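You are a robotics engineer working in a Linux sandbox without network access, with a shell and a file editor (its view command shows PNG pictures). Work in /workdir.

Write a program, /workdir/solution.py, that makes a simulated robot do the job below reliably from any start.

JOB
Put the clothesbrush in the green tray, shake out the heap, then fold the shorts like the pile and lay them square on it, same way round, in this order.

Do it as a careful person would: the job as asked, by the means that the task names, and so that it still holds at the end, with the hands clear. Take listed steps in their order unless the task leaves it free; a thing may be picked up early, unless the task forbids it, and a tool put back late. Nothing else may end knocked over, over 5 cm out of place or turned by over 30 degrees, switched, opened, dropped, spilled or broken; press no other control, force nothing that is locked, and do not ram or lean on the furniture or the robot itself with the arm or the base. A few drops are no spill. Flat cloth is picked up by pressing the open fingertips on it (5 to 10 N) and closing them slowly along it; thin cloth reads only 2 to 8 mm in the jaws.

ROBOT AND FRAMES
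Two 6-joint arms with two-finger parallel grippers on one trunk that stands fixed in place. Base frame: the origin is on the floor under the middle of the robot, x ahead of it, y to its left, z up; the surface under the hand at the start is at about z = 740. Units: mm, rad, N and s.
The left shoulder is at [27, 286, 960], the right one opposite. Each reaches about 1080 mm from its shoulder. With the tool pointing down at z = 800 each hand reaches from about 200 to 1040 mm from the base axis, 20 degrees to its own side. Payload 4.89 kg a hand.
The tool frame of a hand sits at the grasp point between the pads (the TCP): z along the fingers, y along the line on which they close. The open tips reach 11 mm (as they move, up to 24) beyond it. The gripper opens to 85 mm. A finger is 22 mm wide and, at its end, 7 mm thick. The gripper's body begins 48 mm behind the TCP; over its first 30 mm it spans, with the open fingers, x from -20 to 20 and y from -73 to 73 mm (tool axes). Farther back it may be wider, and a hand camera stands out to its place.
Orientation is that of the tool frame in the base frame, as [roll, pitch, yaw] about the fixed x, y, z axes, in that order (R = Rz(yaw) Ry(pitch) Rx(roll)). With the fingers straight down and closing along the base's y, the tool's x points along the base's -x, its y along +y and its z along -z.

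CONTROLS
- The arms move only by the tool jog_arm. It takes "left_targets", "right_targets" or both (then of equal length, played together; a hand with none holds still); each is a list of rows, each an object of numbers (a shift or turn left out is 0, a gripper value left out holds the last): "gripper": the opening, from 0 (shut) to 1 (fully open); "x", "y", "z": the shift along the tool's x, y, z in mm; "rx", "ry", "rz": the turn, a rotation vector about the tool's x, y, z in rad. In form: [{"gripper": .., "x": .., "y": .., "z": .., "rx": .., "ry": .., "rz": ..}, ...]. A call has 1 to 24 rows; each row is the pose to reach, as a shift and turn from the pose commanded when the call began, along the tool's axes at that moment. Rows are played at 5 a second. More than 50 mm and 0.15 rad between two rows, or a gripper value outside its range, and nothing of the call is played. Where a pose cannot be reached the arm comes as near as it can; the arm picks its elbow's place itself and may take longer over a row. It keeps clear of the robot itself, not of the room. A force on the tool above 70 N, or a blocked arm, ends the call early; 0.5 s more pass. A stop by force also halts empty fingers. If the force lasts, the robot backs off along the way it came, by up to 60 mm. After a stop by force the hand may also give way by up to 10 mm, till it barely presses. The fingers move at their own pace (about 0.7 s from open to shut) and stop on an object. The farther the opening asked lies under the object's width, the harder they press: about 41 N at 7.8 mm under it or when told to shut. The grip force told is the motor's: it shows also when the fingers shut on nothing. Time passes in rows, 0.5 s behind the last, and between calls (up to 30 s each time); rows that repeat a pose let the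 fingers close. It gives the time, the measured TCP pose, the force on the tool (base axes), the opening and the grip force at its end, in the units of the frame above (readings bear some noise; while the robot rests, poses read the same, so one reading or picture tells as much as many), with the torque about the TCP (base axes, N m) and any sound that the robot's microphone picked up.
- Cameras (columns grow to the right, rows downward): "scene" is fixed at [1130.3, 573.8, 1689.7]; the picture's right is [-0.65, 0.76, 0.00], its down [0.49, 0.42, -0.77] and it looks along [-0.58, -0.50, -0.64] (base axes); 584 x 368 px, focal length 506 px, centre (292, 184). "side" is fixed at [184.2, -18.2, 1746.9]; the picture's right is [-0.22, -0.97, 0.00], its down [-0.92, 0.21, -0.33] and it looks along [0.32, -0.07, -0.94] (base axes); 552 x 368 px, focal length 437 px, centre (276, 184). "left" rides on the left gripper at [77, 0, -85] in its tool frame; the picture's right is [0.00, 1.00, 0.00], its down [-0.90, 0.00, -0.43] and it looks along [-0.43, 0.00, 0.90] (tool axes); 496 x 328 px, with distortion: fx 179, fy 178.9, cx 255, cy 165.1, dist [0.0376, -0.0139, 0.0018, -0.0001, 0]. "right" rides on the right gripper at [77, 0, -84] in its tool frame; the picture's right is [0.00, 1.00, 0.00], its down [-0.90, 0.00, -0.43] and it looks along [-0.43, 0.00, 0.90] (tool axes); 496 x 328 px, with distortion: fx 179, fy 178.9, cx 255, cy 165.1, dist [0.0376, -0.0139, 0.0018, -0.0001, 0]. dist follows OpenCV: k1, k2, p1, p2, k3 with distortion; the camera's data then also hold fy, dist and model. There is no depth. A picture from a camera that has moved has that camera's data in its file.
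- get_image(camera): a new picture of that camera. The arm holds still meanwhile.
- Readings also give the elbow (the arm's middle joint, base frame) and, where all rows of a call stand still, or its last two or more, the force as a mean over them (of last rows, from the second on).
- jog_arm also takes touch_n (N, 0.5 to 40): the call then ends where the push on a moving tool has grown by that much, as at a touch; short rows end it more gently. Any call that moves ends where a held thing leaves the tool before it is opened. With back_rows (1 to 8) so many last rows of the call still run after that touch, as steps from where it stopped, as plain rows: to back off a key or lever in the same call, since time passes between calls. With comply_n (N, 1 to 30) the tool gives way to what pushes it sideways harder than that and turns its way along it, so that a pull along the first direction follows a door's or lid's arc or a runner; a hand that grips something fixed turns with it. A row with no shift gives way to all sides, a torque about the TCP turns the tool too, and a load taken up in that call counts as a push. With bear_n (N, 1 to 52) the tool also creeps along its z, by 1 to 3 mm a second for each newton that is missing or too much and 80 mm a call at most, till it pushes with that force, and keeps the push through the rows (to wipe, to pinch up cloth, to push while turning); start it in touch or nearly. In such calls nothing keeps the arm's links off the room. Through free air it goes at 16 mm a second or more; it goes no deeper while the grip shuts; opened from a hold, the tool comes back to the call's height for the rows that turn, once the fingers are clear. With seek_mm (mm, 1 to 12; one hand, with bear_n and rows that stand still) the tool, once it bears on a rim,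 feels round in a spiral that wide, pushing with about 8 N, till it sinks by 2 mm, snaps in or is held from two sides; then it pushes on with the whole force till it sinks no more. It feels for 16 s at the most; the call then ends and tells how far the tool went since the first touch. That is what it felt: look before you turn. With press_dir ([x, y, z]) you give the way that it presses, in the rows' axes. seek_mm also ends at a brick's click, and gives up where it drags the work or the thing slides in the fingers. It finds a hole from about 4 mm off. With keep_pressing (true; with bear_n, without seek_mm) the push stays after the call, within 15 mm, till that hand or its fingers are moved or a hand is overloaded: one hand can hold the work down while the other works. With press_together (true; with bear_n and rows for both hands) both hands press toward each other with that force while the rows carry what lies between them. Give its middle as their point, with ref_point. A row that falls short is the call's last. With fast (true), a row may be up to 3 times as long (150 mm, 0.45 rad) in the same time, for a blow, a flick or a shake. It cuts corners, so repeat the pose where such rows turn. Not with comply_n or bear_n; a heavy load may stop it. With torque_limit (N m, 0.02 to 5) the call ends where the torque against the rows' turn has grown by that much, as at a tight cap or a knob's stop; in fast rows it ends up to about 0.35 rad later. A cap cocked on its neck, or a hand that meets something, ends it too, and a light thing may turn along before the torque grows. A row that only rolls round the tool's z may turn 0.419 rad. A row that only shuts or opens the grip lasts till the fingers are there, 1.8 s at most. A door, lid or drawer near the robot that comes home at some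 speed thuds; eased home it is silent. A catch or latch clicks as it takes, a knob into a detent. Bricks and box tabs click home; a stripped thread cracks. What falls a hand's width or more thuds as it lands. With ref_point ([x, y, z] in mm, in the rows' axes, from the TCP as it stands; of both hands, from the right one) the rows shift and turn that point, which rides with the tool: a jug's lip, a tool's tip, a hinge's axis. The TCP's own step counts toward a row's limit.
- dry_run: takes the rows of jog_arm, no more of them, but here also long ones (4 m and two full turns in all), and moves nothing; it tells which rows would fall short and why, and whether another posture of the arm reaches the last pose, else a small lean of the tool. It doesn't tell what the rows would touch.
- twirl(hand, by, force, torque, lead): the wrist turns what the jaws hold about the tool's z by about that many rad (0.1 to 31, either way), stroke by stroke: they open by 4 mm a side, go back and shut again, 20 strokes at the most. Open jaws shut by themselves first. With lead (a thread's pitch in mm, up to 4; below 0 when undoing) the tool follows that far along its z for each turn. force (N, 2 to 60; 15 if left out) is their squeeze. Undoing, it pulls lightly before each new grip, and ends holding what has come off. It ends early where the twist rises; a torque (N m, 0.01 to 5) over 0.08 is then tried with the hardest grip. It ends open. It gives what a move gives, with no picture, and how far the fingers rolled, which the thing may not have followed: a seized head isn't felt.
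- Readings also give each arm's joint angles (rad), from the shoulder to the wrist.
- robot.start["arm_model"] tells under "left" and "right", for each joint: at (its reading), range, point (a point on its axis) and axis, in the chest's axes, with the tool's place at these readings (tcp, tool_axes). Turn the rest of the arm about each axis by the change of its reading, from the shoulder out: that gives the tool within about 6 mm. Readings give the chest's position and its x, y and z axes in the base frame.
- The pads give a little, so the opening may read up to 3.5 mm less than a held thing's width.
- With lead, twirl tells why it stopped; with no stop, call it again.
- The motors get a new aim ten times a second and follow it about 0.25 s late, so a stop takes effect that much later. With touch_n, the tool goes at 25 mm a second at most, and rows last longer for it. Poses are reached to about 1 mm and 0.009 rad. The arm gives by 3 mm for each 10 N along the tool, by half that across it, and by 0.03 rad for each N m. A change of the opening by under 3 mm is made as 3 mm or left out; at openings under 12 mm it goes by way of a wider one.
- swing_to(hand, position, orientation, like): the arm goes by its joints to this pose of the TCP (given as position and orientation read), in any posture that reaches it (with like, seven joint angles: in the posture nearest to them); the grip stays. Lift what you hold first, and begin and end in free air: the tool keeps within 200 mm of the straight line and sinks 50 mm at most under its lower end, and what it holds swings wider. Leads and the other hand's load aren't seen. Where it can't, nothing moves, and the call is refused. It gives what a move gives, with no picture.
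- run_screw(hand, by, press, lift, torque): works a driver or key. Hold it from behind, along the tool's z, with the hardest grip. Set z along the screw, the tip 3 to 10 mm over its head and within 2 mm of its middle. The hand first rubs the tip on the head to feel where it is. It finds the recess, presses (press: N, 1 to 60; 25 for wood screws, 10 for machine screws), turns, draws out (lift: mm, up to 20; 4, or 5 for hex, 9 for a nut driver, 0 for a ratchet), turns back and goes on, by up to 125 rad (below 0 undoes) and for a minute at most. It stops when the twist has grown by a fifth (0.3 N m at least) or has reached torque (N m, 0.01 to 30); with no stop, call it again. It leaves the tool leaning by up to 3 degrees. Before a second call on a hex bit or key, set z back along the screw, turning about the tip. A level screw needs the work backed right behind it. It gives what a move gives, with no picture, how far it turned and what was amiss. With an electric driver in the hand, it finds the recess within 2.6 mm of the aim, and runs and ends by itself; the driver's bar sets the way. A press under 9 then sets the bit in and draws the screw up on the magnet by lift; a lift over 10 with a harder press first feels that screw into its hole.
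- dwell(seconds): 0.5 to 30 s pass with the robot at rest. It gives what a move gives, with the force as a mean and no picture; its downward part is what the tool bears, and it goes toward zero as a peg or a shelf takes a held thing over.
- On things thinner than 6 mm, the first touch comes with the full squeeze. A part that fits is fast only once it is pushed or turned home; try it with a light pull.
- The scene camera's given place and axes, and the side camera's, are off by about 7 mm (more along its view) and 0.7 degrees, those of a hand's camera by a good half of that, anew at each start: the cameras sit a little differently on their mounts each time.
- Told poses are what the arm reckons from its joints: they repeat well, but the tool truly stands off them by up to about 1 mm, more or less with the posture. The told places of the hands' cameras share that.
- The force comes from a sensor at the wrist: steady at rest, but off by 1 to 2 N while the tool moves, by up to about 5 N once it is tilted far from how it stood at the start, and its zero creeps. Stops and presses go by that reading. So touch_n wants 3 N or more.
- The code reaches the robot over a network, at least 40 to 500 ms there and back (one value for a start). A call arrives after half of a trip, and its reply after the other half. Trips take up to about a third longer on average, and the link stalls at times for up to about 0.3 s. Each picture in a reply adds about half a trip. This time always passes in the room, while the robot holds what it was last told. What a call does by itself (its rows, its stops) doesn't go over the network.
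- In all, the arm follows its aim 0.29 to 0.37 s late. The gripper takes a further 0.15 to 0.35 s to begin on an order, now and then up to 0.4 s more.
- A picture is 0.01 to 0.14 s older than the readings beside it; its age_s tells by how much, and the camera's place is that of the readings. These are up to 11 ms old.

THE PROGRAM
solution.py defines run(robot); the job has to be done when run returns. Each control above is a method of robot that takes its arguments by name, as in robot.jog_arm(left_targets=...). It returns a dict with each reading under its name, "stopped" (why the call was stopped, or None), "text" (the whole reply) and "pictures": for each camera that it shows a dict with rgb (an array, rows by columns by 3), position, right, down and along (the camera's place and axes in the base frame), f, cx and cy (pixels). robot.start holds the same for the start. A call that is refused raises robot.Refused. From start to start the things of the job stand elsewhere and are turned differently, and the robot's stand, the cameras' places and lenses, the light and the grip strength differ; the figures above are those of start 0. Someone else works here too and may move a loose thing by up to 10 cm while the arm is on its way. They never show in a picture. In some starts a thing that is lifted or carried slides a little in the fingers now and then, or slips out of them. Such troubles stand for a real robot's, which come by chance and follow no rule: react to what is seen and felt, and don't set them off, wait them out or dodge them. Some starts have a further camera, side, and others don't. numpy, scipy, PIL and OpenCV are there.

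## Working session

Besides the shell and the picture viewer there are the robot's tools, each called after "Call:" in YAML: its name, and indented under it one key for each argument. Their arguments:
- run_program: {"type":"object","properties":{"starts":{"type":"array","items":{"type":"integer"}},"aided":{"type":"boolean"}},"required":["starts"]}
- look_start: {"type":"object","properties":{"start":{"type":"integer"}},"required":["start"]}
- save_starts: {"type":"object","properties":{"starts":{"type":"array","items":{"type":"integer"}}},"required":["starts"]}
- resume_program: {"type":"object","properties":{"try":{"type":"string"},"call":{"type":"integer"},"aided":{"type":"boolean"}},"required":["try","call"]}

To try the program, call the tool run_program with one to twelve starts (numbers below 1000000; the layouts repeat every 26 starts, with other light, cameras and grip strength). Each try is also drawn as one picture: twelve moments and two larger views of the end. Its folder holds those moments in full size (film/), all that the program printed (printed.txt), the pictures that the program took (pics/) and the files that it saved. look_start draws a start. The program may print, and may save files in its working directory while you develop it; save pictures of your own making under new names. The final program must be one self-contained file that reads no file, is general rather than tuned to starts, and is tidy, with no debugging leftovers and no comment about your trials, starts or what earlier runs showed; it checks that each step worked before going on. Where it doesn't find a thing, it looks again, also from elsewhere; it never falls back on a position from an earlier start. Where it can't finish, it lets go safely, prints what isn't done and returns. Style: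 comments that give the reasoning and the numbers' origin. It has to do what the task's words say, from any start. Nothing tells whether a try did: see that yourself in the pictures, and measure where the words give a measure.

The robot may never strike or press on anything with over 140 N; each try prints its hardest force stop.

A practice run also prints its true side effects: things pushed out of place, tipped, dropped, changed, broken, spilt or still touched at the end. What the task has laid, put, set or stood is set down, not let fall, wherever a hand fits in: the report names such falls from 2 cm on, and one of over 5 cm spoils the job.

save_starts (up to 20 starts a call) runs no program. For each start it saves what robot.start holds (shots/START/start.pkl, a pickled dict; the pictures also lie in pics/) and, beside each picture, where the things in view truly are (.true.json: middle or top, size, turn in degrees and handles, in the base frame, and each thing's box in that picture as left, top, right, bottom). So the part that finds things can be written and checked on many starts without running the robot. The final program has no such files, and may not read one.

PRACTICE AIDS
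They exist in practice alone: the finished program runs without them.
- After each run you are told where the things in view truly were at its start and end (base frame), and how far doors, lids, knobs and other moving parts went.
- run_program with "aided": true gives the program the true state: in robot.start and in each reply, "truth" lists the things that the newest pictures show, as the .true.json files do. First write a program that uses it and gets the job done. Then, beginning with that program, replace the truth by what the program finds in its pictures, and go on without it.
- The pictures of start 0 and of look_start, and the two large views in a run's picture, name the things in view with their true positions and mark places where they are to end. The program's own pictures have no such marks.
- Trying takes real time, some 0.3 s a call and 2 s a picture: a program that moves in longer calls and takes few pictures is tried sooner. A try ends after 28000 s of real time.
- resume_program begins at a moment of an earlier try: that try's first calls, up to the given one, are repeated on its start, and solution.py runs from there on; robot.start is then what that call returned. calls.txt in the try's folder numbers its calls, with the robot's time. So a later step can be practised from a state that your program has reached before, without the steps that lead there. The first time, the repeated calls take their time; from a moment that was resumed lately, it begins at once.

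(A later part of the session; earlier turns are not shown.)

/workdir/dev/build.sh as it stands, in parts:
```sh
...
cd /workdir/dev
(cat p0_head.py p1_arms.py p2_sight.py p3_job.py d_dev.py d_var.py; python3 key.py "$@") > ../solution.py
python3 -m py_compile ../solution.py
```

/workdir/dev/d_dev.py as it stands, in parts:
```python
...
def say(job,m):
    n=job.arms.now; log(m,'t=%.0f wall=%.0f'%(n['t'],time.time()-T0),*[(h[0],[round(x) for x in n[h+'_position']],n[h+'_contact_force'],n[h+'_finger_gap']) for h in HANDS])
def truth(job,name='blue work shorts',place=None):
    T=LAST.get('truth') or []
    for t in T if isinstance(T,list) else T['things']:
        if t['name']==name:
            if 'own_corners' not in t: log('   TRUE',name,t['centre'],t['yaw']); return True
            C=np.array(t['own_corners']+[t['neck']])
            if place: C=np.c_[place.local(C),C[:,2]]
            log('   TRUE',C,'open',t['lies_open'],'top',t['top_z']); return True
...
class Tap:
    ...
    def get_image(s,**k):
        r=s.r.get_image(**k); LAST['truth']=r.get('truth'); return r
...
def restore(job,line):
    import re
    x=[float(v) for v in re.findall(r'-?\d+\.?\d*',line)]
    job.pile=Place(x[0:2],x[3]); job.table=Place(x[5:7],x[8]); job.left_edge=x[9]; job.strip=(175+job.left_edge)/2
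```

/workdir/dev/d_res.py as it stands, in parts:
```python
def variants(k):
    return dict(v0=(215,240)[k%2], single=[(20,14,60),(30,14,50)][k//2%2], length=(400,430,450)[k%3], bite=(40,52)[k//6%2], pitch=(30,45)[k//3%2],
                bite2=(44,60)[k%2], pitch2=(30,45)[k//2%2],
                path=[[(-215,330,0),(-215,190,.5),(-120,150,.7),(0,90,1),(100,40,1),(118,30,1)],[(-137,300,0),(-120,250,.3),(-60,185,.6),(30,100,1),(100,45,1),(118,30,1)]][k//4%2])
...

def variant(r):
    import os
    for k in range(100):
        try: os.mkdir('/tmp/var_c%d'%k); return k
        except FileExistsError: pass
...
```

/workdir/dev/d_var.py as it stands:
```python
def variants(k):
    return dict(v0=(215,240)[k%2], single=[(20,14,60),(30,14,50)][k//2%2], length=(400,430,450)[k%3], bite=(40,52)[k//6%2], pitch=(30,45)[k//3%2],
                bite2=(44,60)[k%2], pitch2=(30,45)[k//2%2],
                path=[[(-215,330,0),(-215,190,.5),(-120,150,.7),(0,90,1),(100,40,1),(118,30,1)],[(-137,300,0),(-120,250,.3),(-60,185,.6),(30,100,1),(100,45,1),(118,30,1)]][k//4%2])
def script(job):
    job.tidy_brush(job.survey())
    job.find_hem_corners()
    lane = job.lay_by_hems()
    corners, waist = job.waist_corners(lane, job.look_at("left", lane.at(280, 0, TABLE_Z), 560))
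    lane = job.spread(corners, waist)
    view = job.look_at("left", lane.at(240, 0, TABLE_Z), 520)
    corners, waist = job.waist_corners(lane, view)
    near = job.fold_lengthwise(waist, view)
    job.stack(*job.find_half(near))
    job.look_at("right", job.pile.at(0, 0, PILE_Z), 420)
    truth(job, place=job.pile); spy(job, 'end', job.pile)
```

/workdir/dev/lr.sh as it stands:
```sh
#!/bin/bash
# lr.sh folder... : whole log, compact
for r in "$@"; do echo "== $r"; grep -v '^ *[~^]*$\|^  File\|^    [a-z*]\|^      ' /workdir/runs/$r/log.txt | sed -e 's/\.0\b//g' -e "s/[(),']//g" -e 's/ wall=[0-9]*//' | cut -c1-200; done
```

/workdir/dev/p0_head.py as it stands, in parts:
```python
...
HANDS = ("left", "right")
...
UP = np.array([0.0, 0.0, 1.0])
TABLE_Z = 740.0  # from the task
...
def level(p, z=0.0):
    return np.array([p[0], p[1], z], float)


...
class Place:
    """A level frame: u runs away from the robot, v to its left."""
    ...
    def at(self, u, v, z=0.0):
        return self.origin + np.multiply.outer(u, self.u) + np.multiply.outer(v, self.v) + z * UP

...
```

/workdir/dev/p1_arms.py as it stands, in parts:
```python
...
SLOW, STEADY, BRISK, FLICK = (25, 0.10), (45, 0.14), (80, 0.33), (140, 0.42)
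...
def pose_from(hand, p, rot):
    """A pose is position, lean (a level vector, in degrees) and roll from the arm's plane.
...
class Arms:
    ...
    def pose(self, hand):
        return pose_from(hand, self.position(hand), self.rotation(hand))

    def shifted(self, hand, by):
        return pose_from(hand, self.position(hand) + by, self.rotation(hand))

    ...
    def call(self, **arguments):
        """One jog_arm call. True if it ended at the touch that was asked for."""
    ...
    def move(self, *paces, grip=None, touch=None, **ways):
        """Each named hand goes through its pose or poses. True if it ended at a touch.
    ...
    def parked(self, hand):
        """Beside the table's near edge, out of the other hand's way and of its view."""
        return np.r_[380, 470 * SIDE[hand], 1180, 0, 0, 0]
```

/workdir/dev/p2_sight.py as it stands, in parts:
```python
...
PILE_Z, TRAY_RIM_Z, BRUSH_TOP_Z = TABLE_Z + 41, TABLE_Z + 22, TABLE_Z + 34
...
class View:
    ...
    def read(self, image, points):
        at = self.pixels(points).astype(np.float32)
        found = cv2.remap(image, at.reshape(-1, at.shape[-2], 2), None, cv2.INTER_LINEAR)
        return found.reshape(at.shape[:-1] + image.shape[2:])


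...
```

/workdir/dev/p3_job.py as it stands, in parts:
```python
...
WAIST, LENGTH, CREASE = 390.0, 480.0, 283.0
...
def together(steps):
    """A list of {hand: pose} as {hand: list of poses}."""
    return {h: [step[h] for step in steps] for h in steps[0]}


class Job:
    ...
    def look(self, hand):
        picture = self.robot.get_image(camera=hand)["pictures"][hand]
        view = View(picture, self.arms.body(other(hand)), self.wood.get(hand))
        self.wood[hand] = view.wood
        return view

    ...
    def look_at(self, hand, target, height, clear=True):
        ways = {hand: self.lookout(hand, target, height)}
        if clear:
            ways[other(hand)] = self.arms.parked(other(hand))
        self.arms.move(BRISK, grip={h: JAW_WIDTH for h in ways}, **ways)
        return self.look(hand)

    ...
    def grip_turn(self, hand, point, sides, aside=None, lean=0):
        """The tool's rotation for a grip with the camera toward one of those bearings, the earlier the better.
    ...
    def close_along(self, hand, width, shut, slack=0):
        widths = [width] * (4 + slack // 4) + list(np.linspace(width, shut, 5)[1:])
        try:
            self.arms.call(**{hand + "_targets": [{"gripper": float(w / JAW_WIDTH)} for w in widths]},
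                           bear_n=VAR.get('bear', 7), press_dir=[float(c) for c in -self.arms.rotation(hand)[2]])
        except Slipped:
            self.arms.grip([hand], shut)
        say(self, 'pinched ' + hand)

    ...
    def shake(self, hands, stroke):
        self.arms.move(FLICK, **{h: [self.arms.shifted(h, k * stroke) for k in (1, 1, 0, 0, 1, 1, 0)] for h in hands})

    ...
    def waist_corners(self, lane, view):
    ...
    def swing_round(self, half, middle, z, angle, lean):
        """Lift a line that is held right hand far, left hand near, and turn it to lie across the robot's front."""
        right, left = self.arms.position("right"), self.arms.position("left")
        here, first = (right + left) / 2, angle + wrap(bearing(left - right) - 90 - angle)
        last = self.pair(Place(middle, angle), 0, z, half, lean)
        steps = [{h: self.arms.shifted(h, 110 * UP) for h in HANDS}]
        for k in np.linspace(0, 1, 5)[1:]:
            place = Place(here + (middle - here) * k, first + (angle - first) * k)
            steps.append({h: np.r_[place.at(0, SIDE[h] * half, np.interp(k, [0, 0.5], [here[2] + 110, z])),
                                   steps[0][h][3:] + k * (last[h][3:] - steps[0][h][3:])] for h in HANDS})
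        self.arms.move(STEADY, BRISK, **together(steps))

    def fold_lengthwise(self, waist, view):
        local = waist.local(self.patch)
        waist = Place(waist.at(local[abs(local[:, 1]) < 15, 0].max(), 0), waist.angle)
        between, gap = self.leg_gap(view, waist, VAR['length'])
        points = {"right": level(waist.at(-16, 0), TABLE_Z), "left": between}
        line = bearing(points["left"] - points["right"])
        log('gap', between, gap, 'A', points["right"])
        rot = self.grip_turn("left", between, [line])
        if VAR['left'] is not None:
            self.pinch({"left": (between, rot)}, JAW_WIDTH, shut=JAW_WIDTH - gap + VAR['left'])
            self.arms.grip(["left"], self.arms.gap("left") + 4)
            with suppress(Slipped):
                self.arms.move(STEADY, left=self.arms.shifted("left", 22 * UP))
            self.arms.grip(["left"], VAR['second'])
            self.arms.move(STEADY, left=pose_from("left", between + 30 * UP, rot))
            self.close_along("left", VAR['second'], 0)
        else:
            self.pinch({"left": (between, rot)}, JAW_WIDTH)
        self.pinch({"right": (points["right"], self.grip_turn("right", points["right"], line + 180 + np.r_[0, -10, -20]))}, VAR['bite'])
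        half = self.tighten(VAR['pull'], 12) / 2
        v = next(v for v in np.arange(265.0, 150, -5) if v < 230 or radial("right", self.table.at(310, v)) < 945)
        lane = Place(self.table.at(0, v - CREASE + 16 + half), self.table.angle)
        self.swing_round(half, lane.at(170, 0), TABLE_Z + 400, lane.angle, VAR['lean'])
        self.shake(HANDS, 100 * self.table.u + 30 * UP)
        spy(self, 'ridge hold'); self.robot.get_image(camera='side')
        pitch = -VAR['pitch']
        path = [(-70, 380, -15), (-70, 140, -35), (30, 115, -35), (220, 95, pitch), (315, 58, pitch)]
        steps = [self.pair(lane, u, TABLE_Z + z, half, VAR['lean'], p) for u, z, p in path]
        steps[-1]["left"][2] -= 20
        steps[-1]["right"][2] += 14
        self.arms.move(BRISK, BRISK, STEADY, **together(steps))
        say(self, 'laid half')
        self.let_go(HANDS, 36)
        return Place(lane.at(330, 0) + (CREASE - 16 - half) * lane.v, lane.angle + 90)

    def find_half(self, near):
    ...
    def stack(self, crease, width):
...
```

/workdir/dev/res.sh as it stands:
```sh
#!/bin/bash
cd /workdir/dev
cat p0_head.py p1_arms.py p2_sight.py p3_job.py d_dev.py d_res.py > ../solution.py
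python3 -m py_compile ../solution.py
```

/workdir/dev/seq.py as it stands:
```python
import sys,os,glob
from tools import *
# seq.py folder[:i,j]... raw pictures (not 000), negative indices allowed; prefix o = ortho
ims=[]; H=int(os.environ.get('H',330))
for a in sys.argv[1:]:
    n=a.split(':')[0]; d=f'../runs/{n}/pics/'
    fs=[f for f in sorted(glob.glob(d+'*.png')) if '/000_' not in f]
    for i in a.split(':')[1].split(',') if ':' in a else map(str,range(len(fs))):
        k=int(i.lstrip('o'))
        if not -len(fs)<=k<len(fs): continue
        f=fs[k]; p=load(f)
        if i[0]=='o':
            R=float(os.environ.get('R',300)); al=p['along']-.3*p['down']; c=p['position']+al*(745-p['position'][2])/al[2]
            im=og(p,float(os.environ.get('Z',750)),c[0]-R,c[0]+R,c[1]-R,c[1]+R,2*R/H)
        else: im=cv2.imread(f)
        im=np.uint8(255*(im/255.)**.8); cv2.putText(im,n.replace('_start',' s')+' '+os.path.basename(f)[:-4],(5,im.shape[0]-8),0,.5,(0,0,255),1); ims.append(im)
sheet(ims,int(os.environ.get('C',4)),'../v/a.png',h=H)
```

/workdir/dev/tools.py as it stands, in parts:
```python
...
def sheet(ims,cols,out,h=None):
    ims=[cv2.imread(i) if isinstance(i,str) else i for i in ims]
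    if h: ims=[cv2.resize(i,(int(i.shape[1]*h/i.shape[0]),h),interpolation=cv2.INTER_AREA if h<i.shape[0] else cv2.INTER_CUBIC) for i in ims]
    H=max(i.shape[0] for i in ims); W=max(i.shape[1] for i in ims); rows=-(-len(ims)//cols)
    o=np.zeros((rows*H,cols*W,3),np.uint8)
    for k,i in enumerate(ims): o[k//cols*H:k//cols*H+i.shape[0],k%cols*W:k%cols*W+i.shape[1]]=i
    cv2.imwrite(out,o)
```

View /workdir/v/a.png

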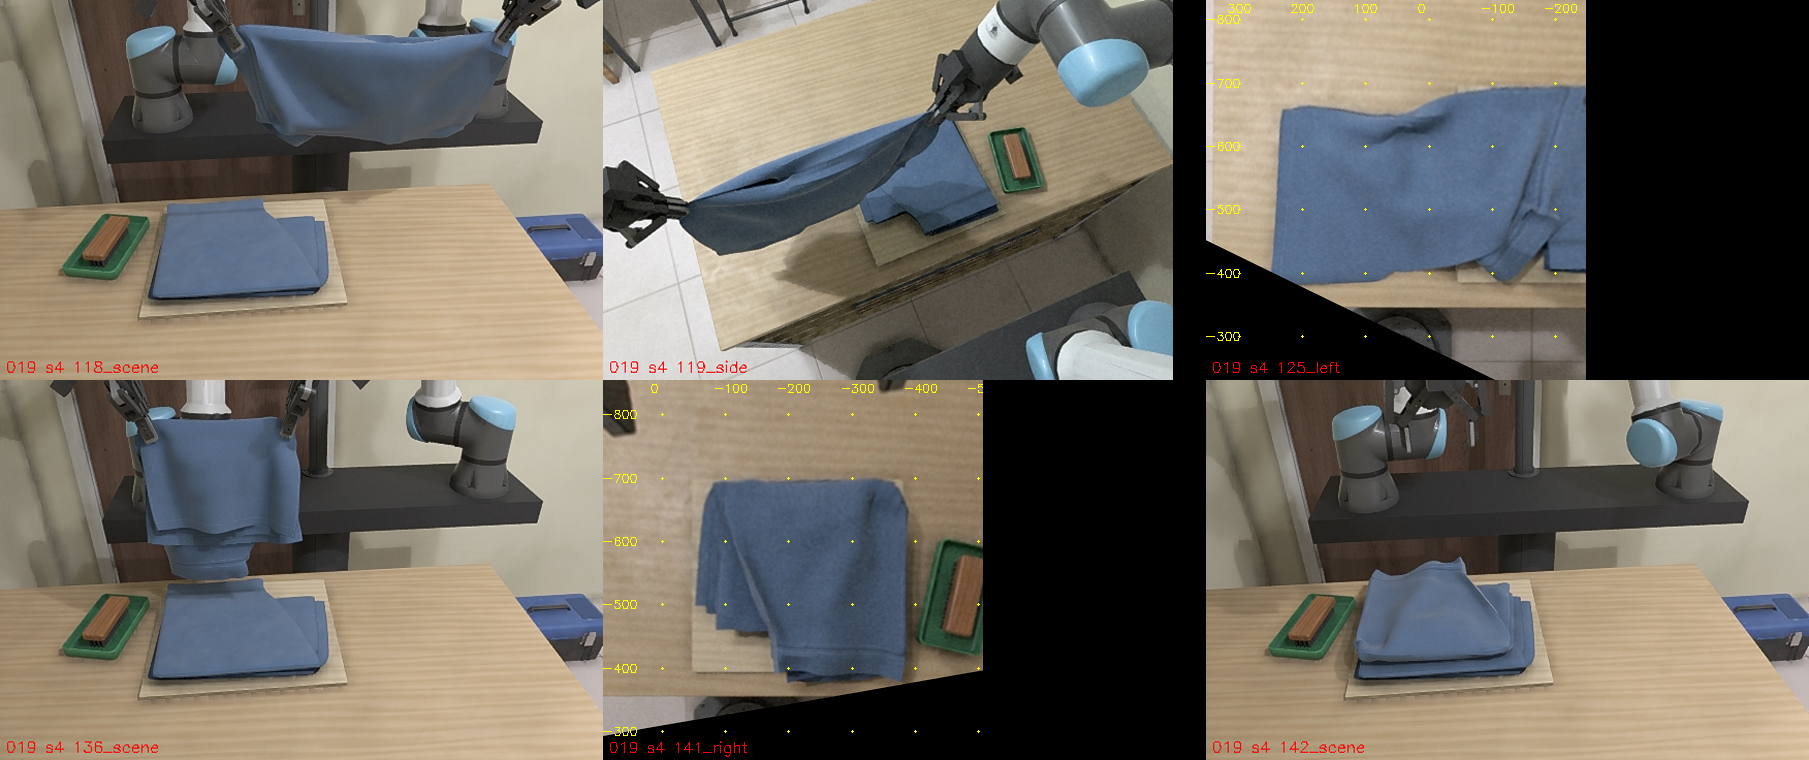

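```bash
cd /workdir/dev; python3 - <<'EOF'
s=open('d_res.py').read()
i=s.index("def variant(r):")
s=s[:i]+'''def variant(r): return 0
def trial(job,hand,p,side,width,bear,rows=4,lift=110):
    A=job.arms; p=np.array([*p,740.]); rot=job.grip_turn(hand,p,[side])
    A.move(BRISK,STEADY,grip={hand:width},**{hand:[pose_from(hand,p+z*UP,rot) for z in (110,30)]})
    widths=[width]*4+list(np.linspace(width,0,rows+1)[1:])
    with suppress(Slipped): A.call(**{hand+"_targets":[{"gripper":float(w/85)} for w in widths]},bear_n=bear,press_dir=[float(c) for c in -rot[2]])
    say(job,'pinch %s %s %s %s'%(p[:2],side,width,bear))
    here=A.pose(hand)
    with suppress(Slipped): A.move(STEADY,**{hand:A.shifted(hand,lift*UP)})
    say(job,'  lifted'); job.look(hand); job.robot.get_image(camera='scene')
    with suppress(Slipped): A.move(STEADY,**{hand:here+np.r_[0,0,6,0,0,0]})
    with suppress(Slipped): A.call(**{hand+"_targets":[{"gripper":1.0}]})
    A.move(STEADY,**{hand:A.shifted(hand,100*UP)})
def script(job):
    restore(job,'pile [544.0, -210.0, 0.0] -0.34 0.78 table [342.0, -209.0, 0.0] -0.34 554.0')
    job.look("left"); job.wood['right']=job.wood['left']
    job.arms.move(BRISK,left=job.arms.parked('left'))
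    trial(job,'right',(785,5),0,85,10,8)
    trial(job,'right',(790,-90),0,85,5,4)
    job.arms.move(BRISK,right=job.arms.parked('right'))
    trial(job,'left',(800,100),90,60,9,4)
    trial(job,'left',(392,130),180,70,18,4)
    trial(job,'left',(385,230),135,70,9,4)
'''
open('d_res.py','w').write(s)
EOF
./res.sh
```

```text
(no output)
```

Call:
resume_program:
  try: "013_start4"
  call: 75
  aided: true

```text
start 4: the program ran to its end; ended at 155 s after 10 calls; force stops 0; side effects: none; picture: runs/020_start4/film.png
truly, at the start (base frame, mm): clothesbrush middle [763.0, -146.0, 757.0], turned 81.0 degrees; brush tray top [510.0, -471.0, 744.0], turned 77.0 degrees; blue work shorts middle [600.0, 239.0, 742.0], its own corners (two of the hem, then the upper outer ends) [[805.0, 23.0, 742.0], [808.0, 33.0, 748.0], [354.0, 226.0, 751.0], [353.0, 222.0, 744.0]], the middle of its top edge [386.0, 391.0, 691.0], 50% lying open; folded blue shorts middle [549.0, -209.0, 773.0], turned 91.0 degrees; green tray middle [510.0, -471.0, 751.0], turned 77.0 degrees; folded blue shorts middle [556.0, -207.0, 757.0], turned 89.0 degrees; plywood board middle [545.0, -215.0, 744.0], turned 90.0 degrees
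truly, at the end (base frame, mm): clothesbrush middle [511.0, -470.0, 761.0], turned -12.0 degrees; brush tray top [510.0, -471.0, 744.0], turned 77.0 degrees; blue work shorts middle [602.0, 6.0, 755.0], its own corners (two of the hem, then the upper outer ends) [[371.0, -271.0, 758.0], [421.0, 319.0, 744.0], [845.0, 109.0, 742.0], [807.0, -140.0, 745.0]], the middle of its top edge [823.0, 39.0, 771.0], 82% lying open; folded blue shorts middle [549.0, -209.0, 773.0], turned 91.0 degrees; plywood board middle [545.0, -215.0, 744.0], turned 90.0 degrees; folded blue shorts middle [556.0, -207.0, 757.0], turned 89.0 degrees
```

```bash
cd /workdir/dev; ./lr.sh 020_start4; C=4 H=310 python3 seq.py 020_start4:-10,-9,-8,-7,-6,-5,-4,-3,-2,-1
```

```text
== 020_start4
variant 0
pinch [785.   5.] 0 85 10 t=149 l [380 469 1180] [-0.3 -0.3 -0.4] 85.1 r [785 4 767] [-0.6 -1.3 10.3] 7.1
  lifted t=150 l [380 469 1180] [-0.3 0.2 -0.3] 85.1 r [784 4 872] [-0.9 -0.3 -1.7] 6
Traceback most recent call last:
    A=job.arms; p=np.array[*p740.]; rot=job.grip_turnhandp[side]
<run_path>.Trouble: the right hand cannot grip at [790. -90. 740.]
```

View /workdir/v/a.png

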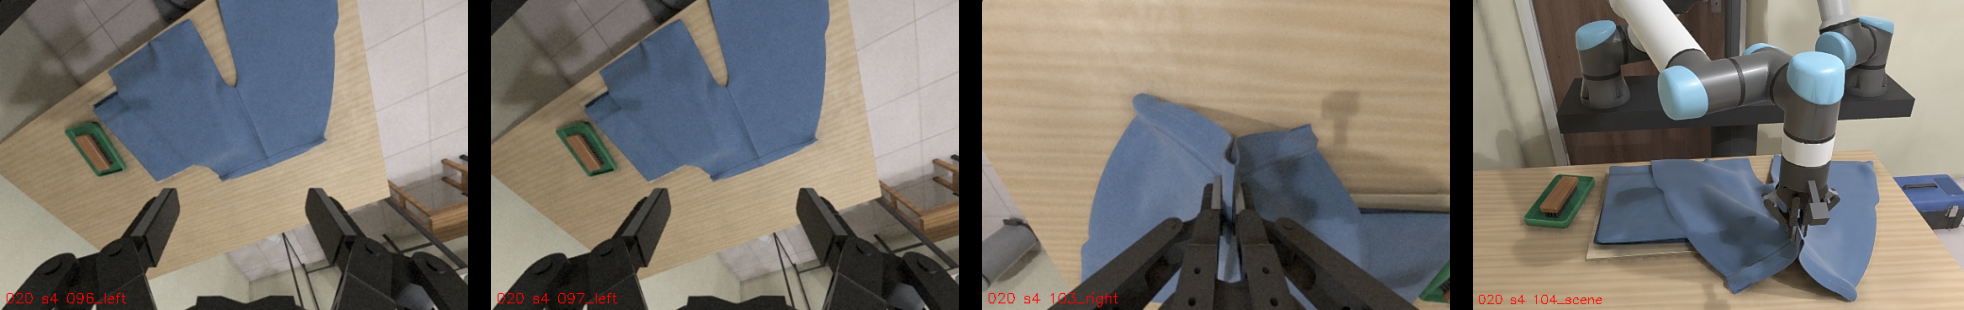

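```bash
cd /workdir/dev; python3 - <<'EOF'
s=open('p3_job.py').read()
s=s.replace("        self.arms.move(STEADY, BRISK, **together(steps))\n\n    def fold_l","        self.arms.move(STEADY, **steps[0]); say(self, 'lifted')\n        self.arms.move(STEADY, **together(steps[1:])); say(self, 'swung')\n\n    def fold_l")
s=s.replace("level(waist.at(-16, 0), TABLE_Z)","level(waist.at(-VAR['inset'], 0), TABLE_Z)").replace("v - CREASE + 16 + half","v - CREASE + VAR['inset'] + half").replace("(CREASE - 16 - half)","(CREASE - VAR['inset'] - half)")
s=s.replace("np.linspace(width, shut, 5)[1:]","np.linspace(width, shut, VAR.get('rows', 4) + 1)[1:]")
s=s.replace("        self.shake(HANDS, 100 * self.table.u + 30 * UP)\n","        if VAR['shake']: self.shake(HANDS, 100 * self.table.u + 30 * UP)\n")
open('p3_job.py','w').write(s)
s=open('d_var.py').read()
s+='''
def variant(r):
    import os
    for k in range(100):
        try: os.mkdir('/tmp/var_d%d'%k); return k
        except FileExistsError: pass
def script(job):
    VAR.update(length=430,pitch=40,pitch2=40,bear=10,path=variants(0)['path'],left=0,second=56,lean2=20,pull2=2,bite2=70,shake=0,rows=5)
    VAR.update([dict(bite=85,inset=30,pull=2,lean=5),dict(bite=70,inset=30,pull=5,lean=10)][VAR['k']])
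    restore(job,'pile [544.0, -210.0, 0.0] -0.34 0.78 table [342.0, -209.0, 0.0] -0.34 554.0')
    lane=Place(job.table.at(0,215),0)
    view = job.look("left")
    corners, waist = job.waist_corners(lane, view)
    near = job.fold_lengthwise(waist, view)
    job.find_half(near)
'''
open('d_res.py','w').write(s)
EOF
./res.sh
```

```text
(no output)
```

Call:
resume_program:
  try: "013_start4"
  call: 75
  aided: true

```text
start 4: the program ran to its end; ended at 182 s after 23 calls; force stops 0; side effects: none; picture: runs/021_start4/film.png
truly, at the start (base frame, mm): clothesbrush middle [763.0, -146.0, 757.0], turned 81.0 degrees; brush tray top [510.0, -471.0, 744.0], turned 77.0 degrees; blue work shorts middle [600.0, 239.0, 742.0], its own corners (two of the hem, then the upper outer ends) [[805.0, 23.0, 742.0], [808.0, 33.0, 748.0], [354.0, 226.0, 751.0], [353.0, 222.0, 744.0]], the middle of its top edge [386.0, 391.0, 691.0], 50% lying open; folded blue shorts middle [549.0, -209.0, 773.0], turned 91.0 degrees; green tray middle [510.0, -471.0, 751.0], turned 77.0 degrees; folded blue shorts middle [556.0, -207.0, 757.0], turned 89.0 degrees; plywood board middle [545.0, -215.0, 744.0], turned 90.0 degrees
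truly, at the end (base frame, mm): clothesbrush middle [511.0, -470.0, 761.0], turned -12.0 degrees; brush tray top [510.0, -471.0, 744.0], turned 77.0 degrees; blue work shorts middle [543.0, 10.0, 762.0], its own corners (two of the hem, then the upper outer ends) [[380.0, 244.0, 745.0], [377.0, 240.0, 741.0], [485.0, -218.0, 793.0], [482.0, -213.0, 805.0]], the middle of its top edge [673.0, -233.0, 795.0], 48% lying open; folded blue shorts middle [549.0, -209.0, 773.0], turned 91.0 degrees; folded blue shorts middle [556.0, -207.0, 757.0], turned 89.0 degrees; plywood board middle [545.0, -215.0, 744.0], turned 90.0 degrees
```

Call:
resume_program:
  try: "013_start4"
  call: 75
  aided: true

```text
start 4: the program ran to its end; ended at 190 s after 24 calls; force stops 0; side effects: none; picture: runs/022_start4/film.png
truly, at the start (base frame, mm): clothesbrush middle [763.0, -146.0, 757.0], turned 81.0 degrees; brush tray top [510.0, -471.0, 744.0], turned 77.0 degrees; blue work shorts middle [600.0, 239.0, 742.0], its own corners (two of the hem, then the upper outer ends) [[805.0, 23.0, 742.0], [808.0, 33.0, 748.0], [354.0, 226.0, 751.0], [353.0, 222.0, 744.0]], the middle of its top edge [386.0, 391.0, 691.0], 50% lying open; folded blue shorts middle [549.0, -209.0, 773.0], turned 91.0 degrees; green tray middle [510.0, -471.0, 751.0], turned 77.0 degrees; folded blue shorts middle [556.0, -207.0, 757.0], turned 89.0 degrees; plywood board middle [545.0, -215.0, 744.0], turned 90.0 degrees
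truly, at the end (base frame, mm): clothesbrush middle [511.0, -470.0, 761.0], turned -12.0 degrees; brush tray top [510.0, -471.0, 744.0], turned 77.0 degrees; blue work shorts middle [541.0, 8.0, 762.0], its own corners (two of the hem, then the upper outer ends) [[380.0, 242.0, 746.0], [378.0, 243.0, 742.0], [479.0, -217.0, 794.0], [482.0, -215.0, 804.0]], the middle of its top edge [670.0, -235.0, 791.0], 49% lying open; folded blue shorts middle [549.0, -209.0, 773.0], turned 91.0 degrees; folded blue shorts middle [556.0, -207.0, 757.0], turned 89.0 degrees; plywood board middle [545.0, -215.0, 744.0], turned 90.0 degrees
```

```bash
cd /workdir/dev; ./lr.sh 021_start4 022_start4 | grep -v "^waist\|TRUE \[\[359"; C=3 H=360 python3 seq.py 021_start4:-3,-2,o-1 022_start4:-3,-2,o-1
```

```text
== 021_start4
variant 0
gap [388 21 740] 68 A [788 6 740]
pinched left t=140 l [388 22 766] [0.3 -0.7 9.2] 16.8 r [380 -469 1180] [-0.2 0.1 -0.1] 85.1
pinched left t=154 l [388 21 767] [0.4 -1.4 3.6] 4.4 r [380 -469 1180] [-0.4 -0.2 0] 85.1
pinched right t=163 l [388 21 766] [0.5 -1.2 4.8] 4.4 r [788 5 766] [1.4 -0.3 9.2] 8.5
tight 3 419 t=166 l [378 22 774] [2.6 -0.1 -0.4] 3.9 r [797 4 773] [-3.3 0.2 -0.2] 8.1
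lifted t=168 l [378 23 884] [1.5 0.4 -1.5] 3.9 r [796 4 882] [-2.3 -0.3 -1.4] 8.1
swung t=172 l [515 220 1140] [-0.2 -0.8 -1.2] 3.9 r [512 -198 1140] [0.3 1 -1] 5.3
ridge hold t=172 l [515 220 1140] [-0.2 -0.8 -1.2] 3.9 r [512 -198 1140] [0.3 1 -1] 5.3
   TRUE [[487 249 849] [517 244 850] [541 -209 957] [504 -218 955] [509 -232 1148]] open 0.1 top 1149
laid half t=176 l [660 220 778] [1.6 -4.1 -0.4] 3.9 r [657 -199 812] [-1.5 1.3 -0.5] 4.8
half [185 188 187 187 187 190 190 193 193 196 195 195 174] crease -4.16 sides -1.45 271.7
   TRUE [[188 295 745] [184 298 741] [-273 187 793] [-268 190 805] [-287 -1 795]] open 0.48 top 809
== 022_start4
variant 1
gap [388 21 740] 68 A [788 6 740]
pinched left t=140 l [388 22 766] [0.3 -0.7 9.2] 16.8 r [380 -469 1180] [-0.2 0.1 -0.1] 85.1
pinched left t=155 l [388 21 767] [0.7 -1 3.5] 4.4 r [380 -469 1180] [-0.3 0.1 -0.2] 85.1
pinched right t=167 l [388 21 766] [0.5 -1 5.4] 4.4 r [788 6 767] [0.8 1 8.6] 7.6
tight 4 422 t=172 l [377 22 775] [5.1 0 -0.3] 4.4 r [798 5 773] [-5.4 -0.1 0.3] 6
lifted t=173 l [376 23 885] [3.4 -0.4 -1.2] 4.4 r [798 5 882] [-3.9 0.3 -1.6] 6
swung t=178 l [515 223 1139] [0.2 -1.1 -0.8] 4.4 r [512 -197 1141] [-0.1 -0.1 -1.6] 4.8
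ridge hold t=178 l [515 223 1139] [0.2 -1.1 -0.8] 4.4 r [512 -197 1141] [-0.1 -0.1 -1.6] 4.8
   TRUE [[503 250 847] [534 248 849] [533 -204 952] [498 -217 957] [509 -233 1141]] open 0.1 top 1150
laid half t=183 l [658 221 778] [1.9 -3.3 -0.5] 4.4 r [657 -200 812] [-2.2 0.7 -0.6] 4.8
half [182 182 181 184 184 187 187 190 190 193 192 192 171] crease -7.17 sides -1.47 271.68
   TRUE [[186 295 746] [187 297 742] [-272 193 794] [-270 190 804] [-289 2 791]] open 0.49 top 810
```

View /workdir/v/a.png

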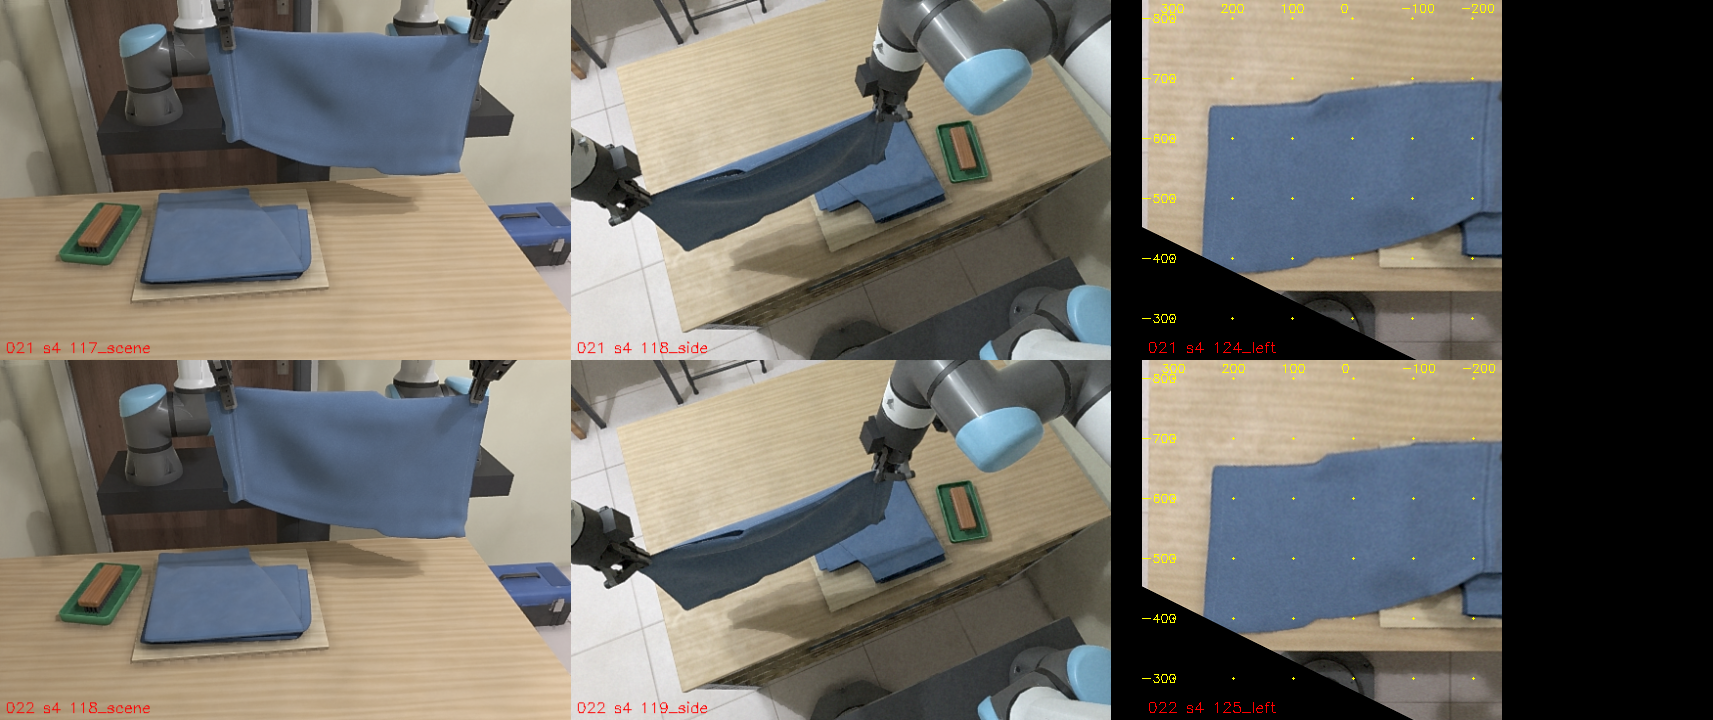

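```bash
cd /workdir/dev; for s in 0 1 2 3 4 5 6 7 8 10 13 17; do echo "== $s"; grep -A1 -E '^hem hold|^waist \[' ../runs/013_start$s/log.txt | grep -v '^--' | head -4 | sed -e 's/\.0\b//g' -e "s/[(),']//g" -e 's/ wall=[0-9]*//' -E -e 's/\] \[[-0-9. ]*\] ([0-9.]+)/] \1/g'; done
```

```text
== 0
hem hold t=104 l [790 393 1245] 1.9 r [786 -177 1245] 1.6
   TRUE [[798 388 1190] [799 -178 1171] [791 -100 838] [805 273 819] [789 93 813]] open 0.17 top 1240
waist [744 272 744] 364
   TRUE [[388 414 721] [414 -199 789] [716 -101 745] [741 276 756] [729 94 741]] open 0.63 top 825
== 1
hem hold t=88 l [786 496 1245] 2.9 r [791 -74 1244] 2.1
   TRUE [[788 510 1201] [793 -62 1214] [745 93 780] [710 455 855] [742 285 809]] open 0.2 top 1269
waist [684 464 744] 369.89
   TRUE [[372 516 730] [366 -68 790] [758 93 747] [678 463 750] [722 286 742]] open 0.67 top 819
== 2
hem hold t=102 l [937 338 1245] 2.7 r [940 -232 1245] 2.4
   TRUE [[950 344 1198] [964 -239 1212] [941 -141 845] [942 234 850] [932 54 837]] open 0.13 top 1263
waist [827 233 744] 365.11
   TRUE [[515 358 746] [537 -252 788] [833 -143 744] [826 235 756] [839 53 741]] open 0.64 top 836
== 3
hem hold t=90 l [784 438 1245] 2.9 r [786 -133 1245] 1.6
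   TRUE [[784 454 1233] [792 -133 1184] [768 -32 812] [729 337 813] [750 163 799]] open 0.15 top 1266
waist [716 320 744] 345.8
   TRUE [[279 438 747] [406 -141 795] [727 -29 746] [691 331 742] [723 167 741]] open 0.67 top 816
== 4
hem hold t=84 l [836 344 1245] 1.6 r [833 -226 1244] 2.1
   TRUE [[829 -257 1276] [836 347 1210] [832 215 783] [826 -178 823] [835 19 797]] open 0.13 top 1290
waist [800 207 744] 377.31
   TRUE [[320 -230 723] [376 343 743] [806 213 743] [760 -176 742] [793 18 747]] open 0.75 top 798
== 5
hem hold t=94 l [887 402 1244] 3.6 r [891 -168 1244] 2.4
   TRUE [[889 -181 1217] [891 417 1208] [823 363 884] [811 -8 821] [836 180 838]] open 0.21 top 1257
waist [751 361 744] 386.61
   TRUE [[503 -190 784] [424 421 709] [738 365 741] [773 4 741] [789 191 743]] open 0.61 top 812
== 6
hem hold t=83 l [884 495 1245] 2.4 r [885 -76 1245] 1.6
   TRUE [[880 -94 1255] [884 511 1244] [835 409 829] [811 39 821] [850 215 807]] open 0.19 top 1269
waist [780 417 744] 370.24
   TRUE [[422 -102 754] [349 487 759] [788 415 749] [784 42 744] [811 223 742]] open 0.68 top 805
== 7
hem hold t=112 l [942 402 1244] 5.6 r [937 -167 1244] 2.5
   TRUE [[945 -170 1223] [969 414 1208] [910 406 926] [884 44 830] [906 226 868]] open 0.18 top 1297
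waist [1195 217 744] 337
   TRUE [[541 -153 771] [707 88 1194] [666 61 899] [832 128 750] [714 206 799]] open 0.18 top 1272
== 8
hem hold t=93 l [787 545 1245] 3.1 r [787 -25 1244] 2.5
   TRUE [[787 558 1227] [794 -37 1207] [743 24 856] [777 396 812] [756 216 825]] open 0.16 top 1272
waist [725 379 744] 369.82
   TRUE [[310 539 743] [363 -69 783] [662 3 748] [724 373 758] [699 193 741]] open 0.7 top 823
== 10
hem hold t=95 l [934 337 1245] 2.4 r [935 -233 1244] 1.6
   TRUE [[971 -219 1226] [938 339 1202] [973 299 834] [900 -65 776] [941 117 789]] open 0.14 top 1258
waist [898 298 744] 362.4
   TRUE [[521 -221 814] [503 328 741] [895 302 749] [889 -66 756] [934 113 742]] open 0.71 top 827
== 13
hem hold t=93 l [881 392 1246] 2.9 r [886 -178 1244] 2.5
   TRUE [[876 414 1227] [904 -186 1223] [812 29 890] [834 326 1103] [830 202 976]] open 0.2 top 1265
waist [588 374 744] 372.72
   TRUE [[396 403 745] [444 -210 766] [754 33 746] [514 326 747] [653 202 742]] open 0.43 top 804
== 17
hem hold t=138 l [939 404 1244] 4.4 r [937 -166 1245] 1.1
   TRUE [[969 401 1205] [950 -134 1198] [1003 221 930] [949 399 1223] [954 334 1064]] open 0.24 top 1268
waist [695 333 744] 239.6
   TRUE [[516 438 741] [565 -141 785] [787 227 749] [476 414 741] [640 350 741]] open 0.42 top 814
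```

```bash
cd /workdir/dev; python3 - <<'EOF'
from tools import *
ims=[]
for s in (0,2,5,7,13,17,8,10):
    f=sorted(glob.glob(f'../runs/013_start{s}/pics/*scene.png'))[1]
    im=cv2.imread(f); cv2.putText(im,str(s),(5,20),0,.7,(0,0,255),2); ims.append(np.uint8(255*(im/255.)**.75))
sheet(ims,4,'../v/a.png',h=300)
EOF
```

```text
(no output)
```

View /workdir/v/a.png

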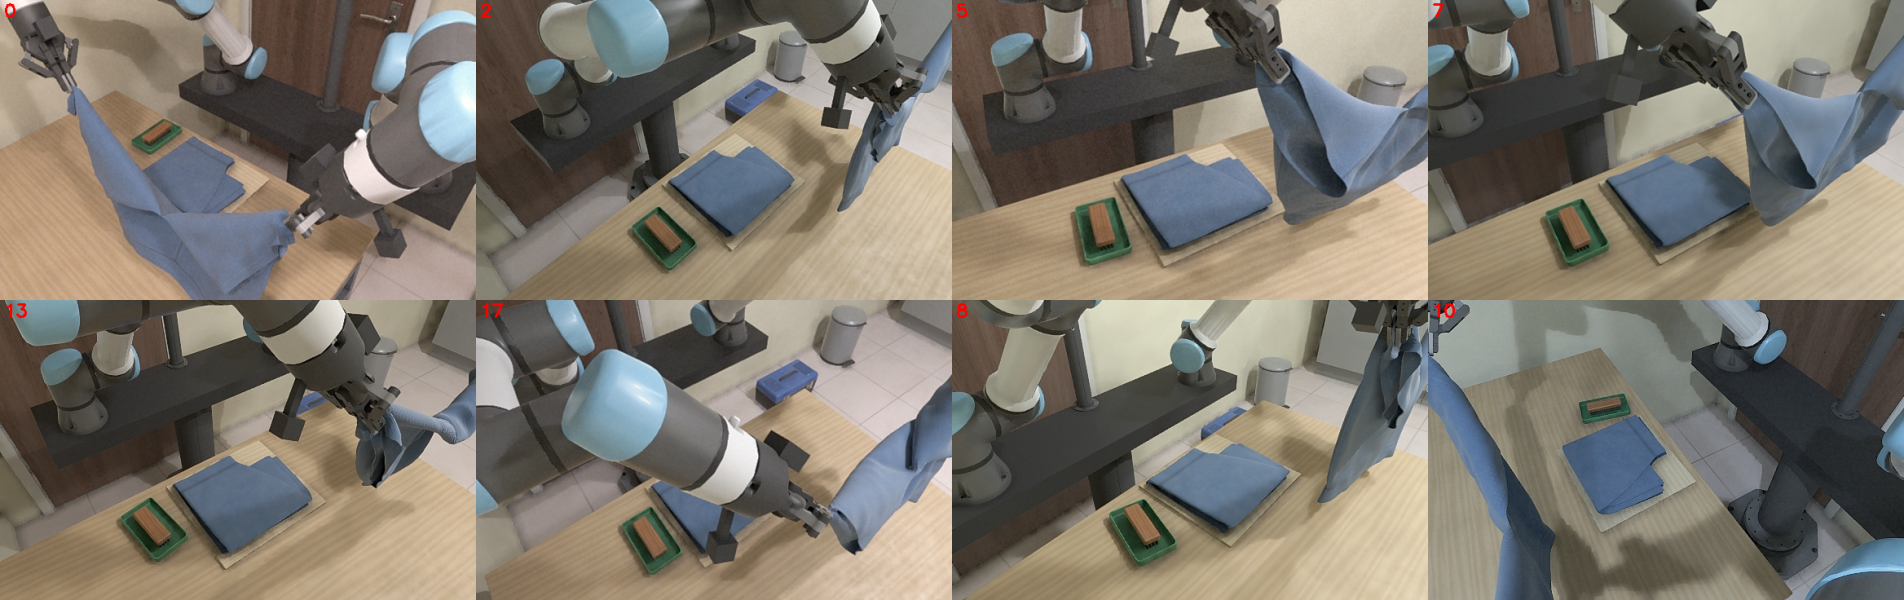

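```bash
cd /workdir/dev; tail -3 ../runs/022_start4/calls.txt; python3 - <<'EOF'
s=open('d_var.py').read()
s+='''
def variant(r):
    import os
    for k in range(100):
        try: os.mkdir('/tmp/var_e%d'%k); return k
        except FileExistsError: pass
def script(job):
    VAR.update(pitch2=40,bear=10,lean2=8,pull2=2,bite2=70,rows=5,path=[(-200,320,0),(-200,200,.5),(-120,150,.7),(0,90,1),(90,40,1),(108,28,1)])
    VAR.update([dict(bite2=85),dict(bite2=60,path=[(-150,290,0.3),(-120,245,.5),(-60,180,.7),(30,100,1),(90,45,1),(114,28,1)])][VAR['k']])
    restore(job,'pile [548.0, -209.0, 0.0] 0.7 0.78 table [342.0, -209.0, 0.0] -0.34 554.0')
    job.look("left")
    near=Place(job.table.at(330,265),job.table.angle+90)
    job.stack(*job.find_half(near))
    job.look_at("right", job.pile.at(0, 0, PILE_Z), 420)
    truth(job, place=job.pile); job.robot.get_image(camera='scene')
'''
open('d_res.py','w').write(s)
EOF
./res.sh
```

```text
97 186.7 s jog_arm
98 190.0 s jog_arm
99 190.2 s get_image
```

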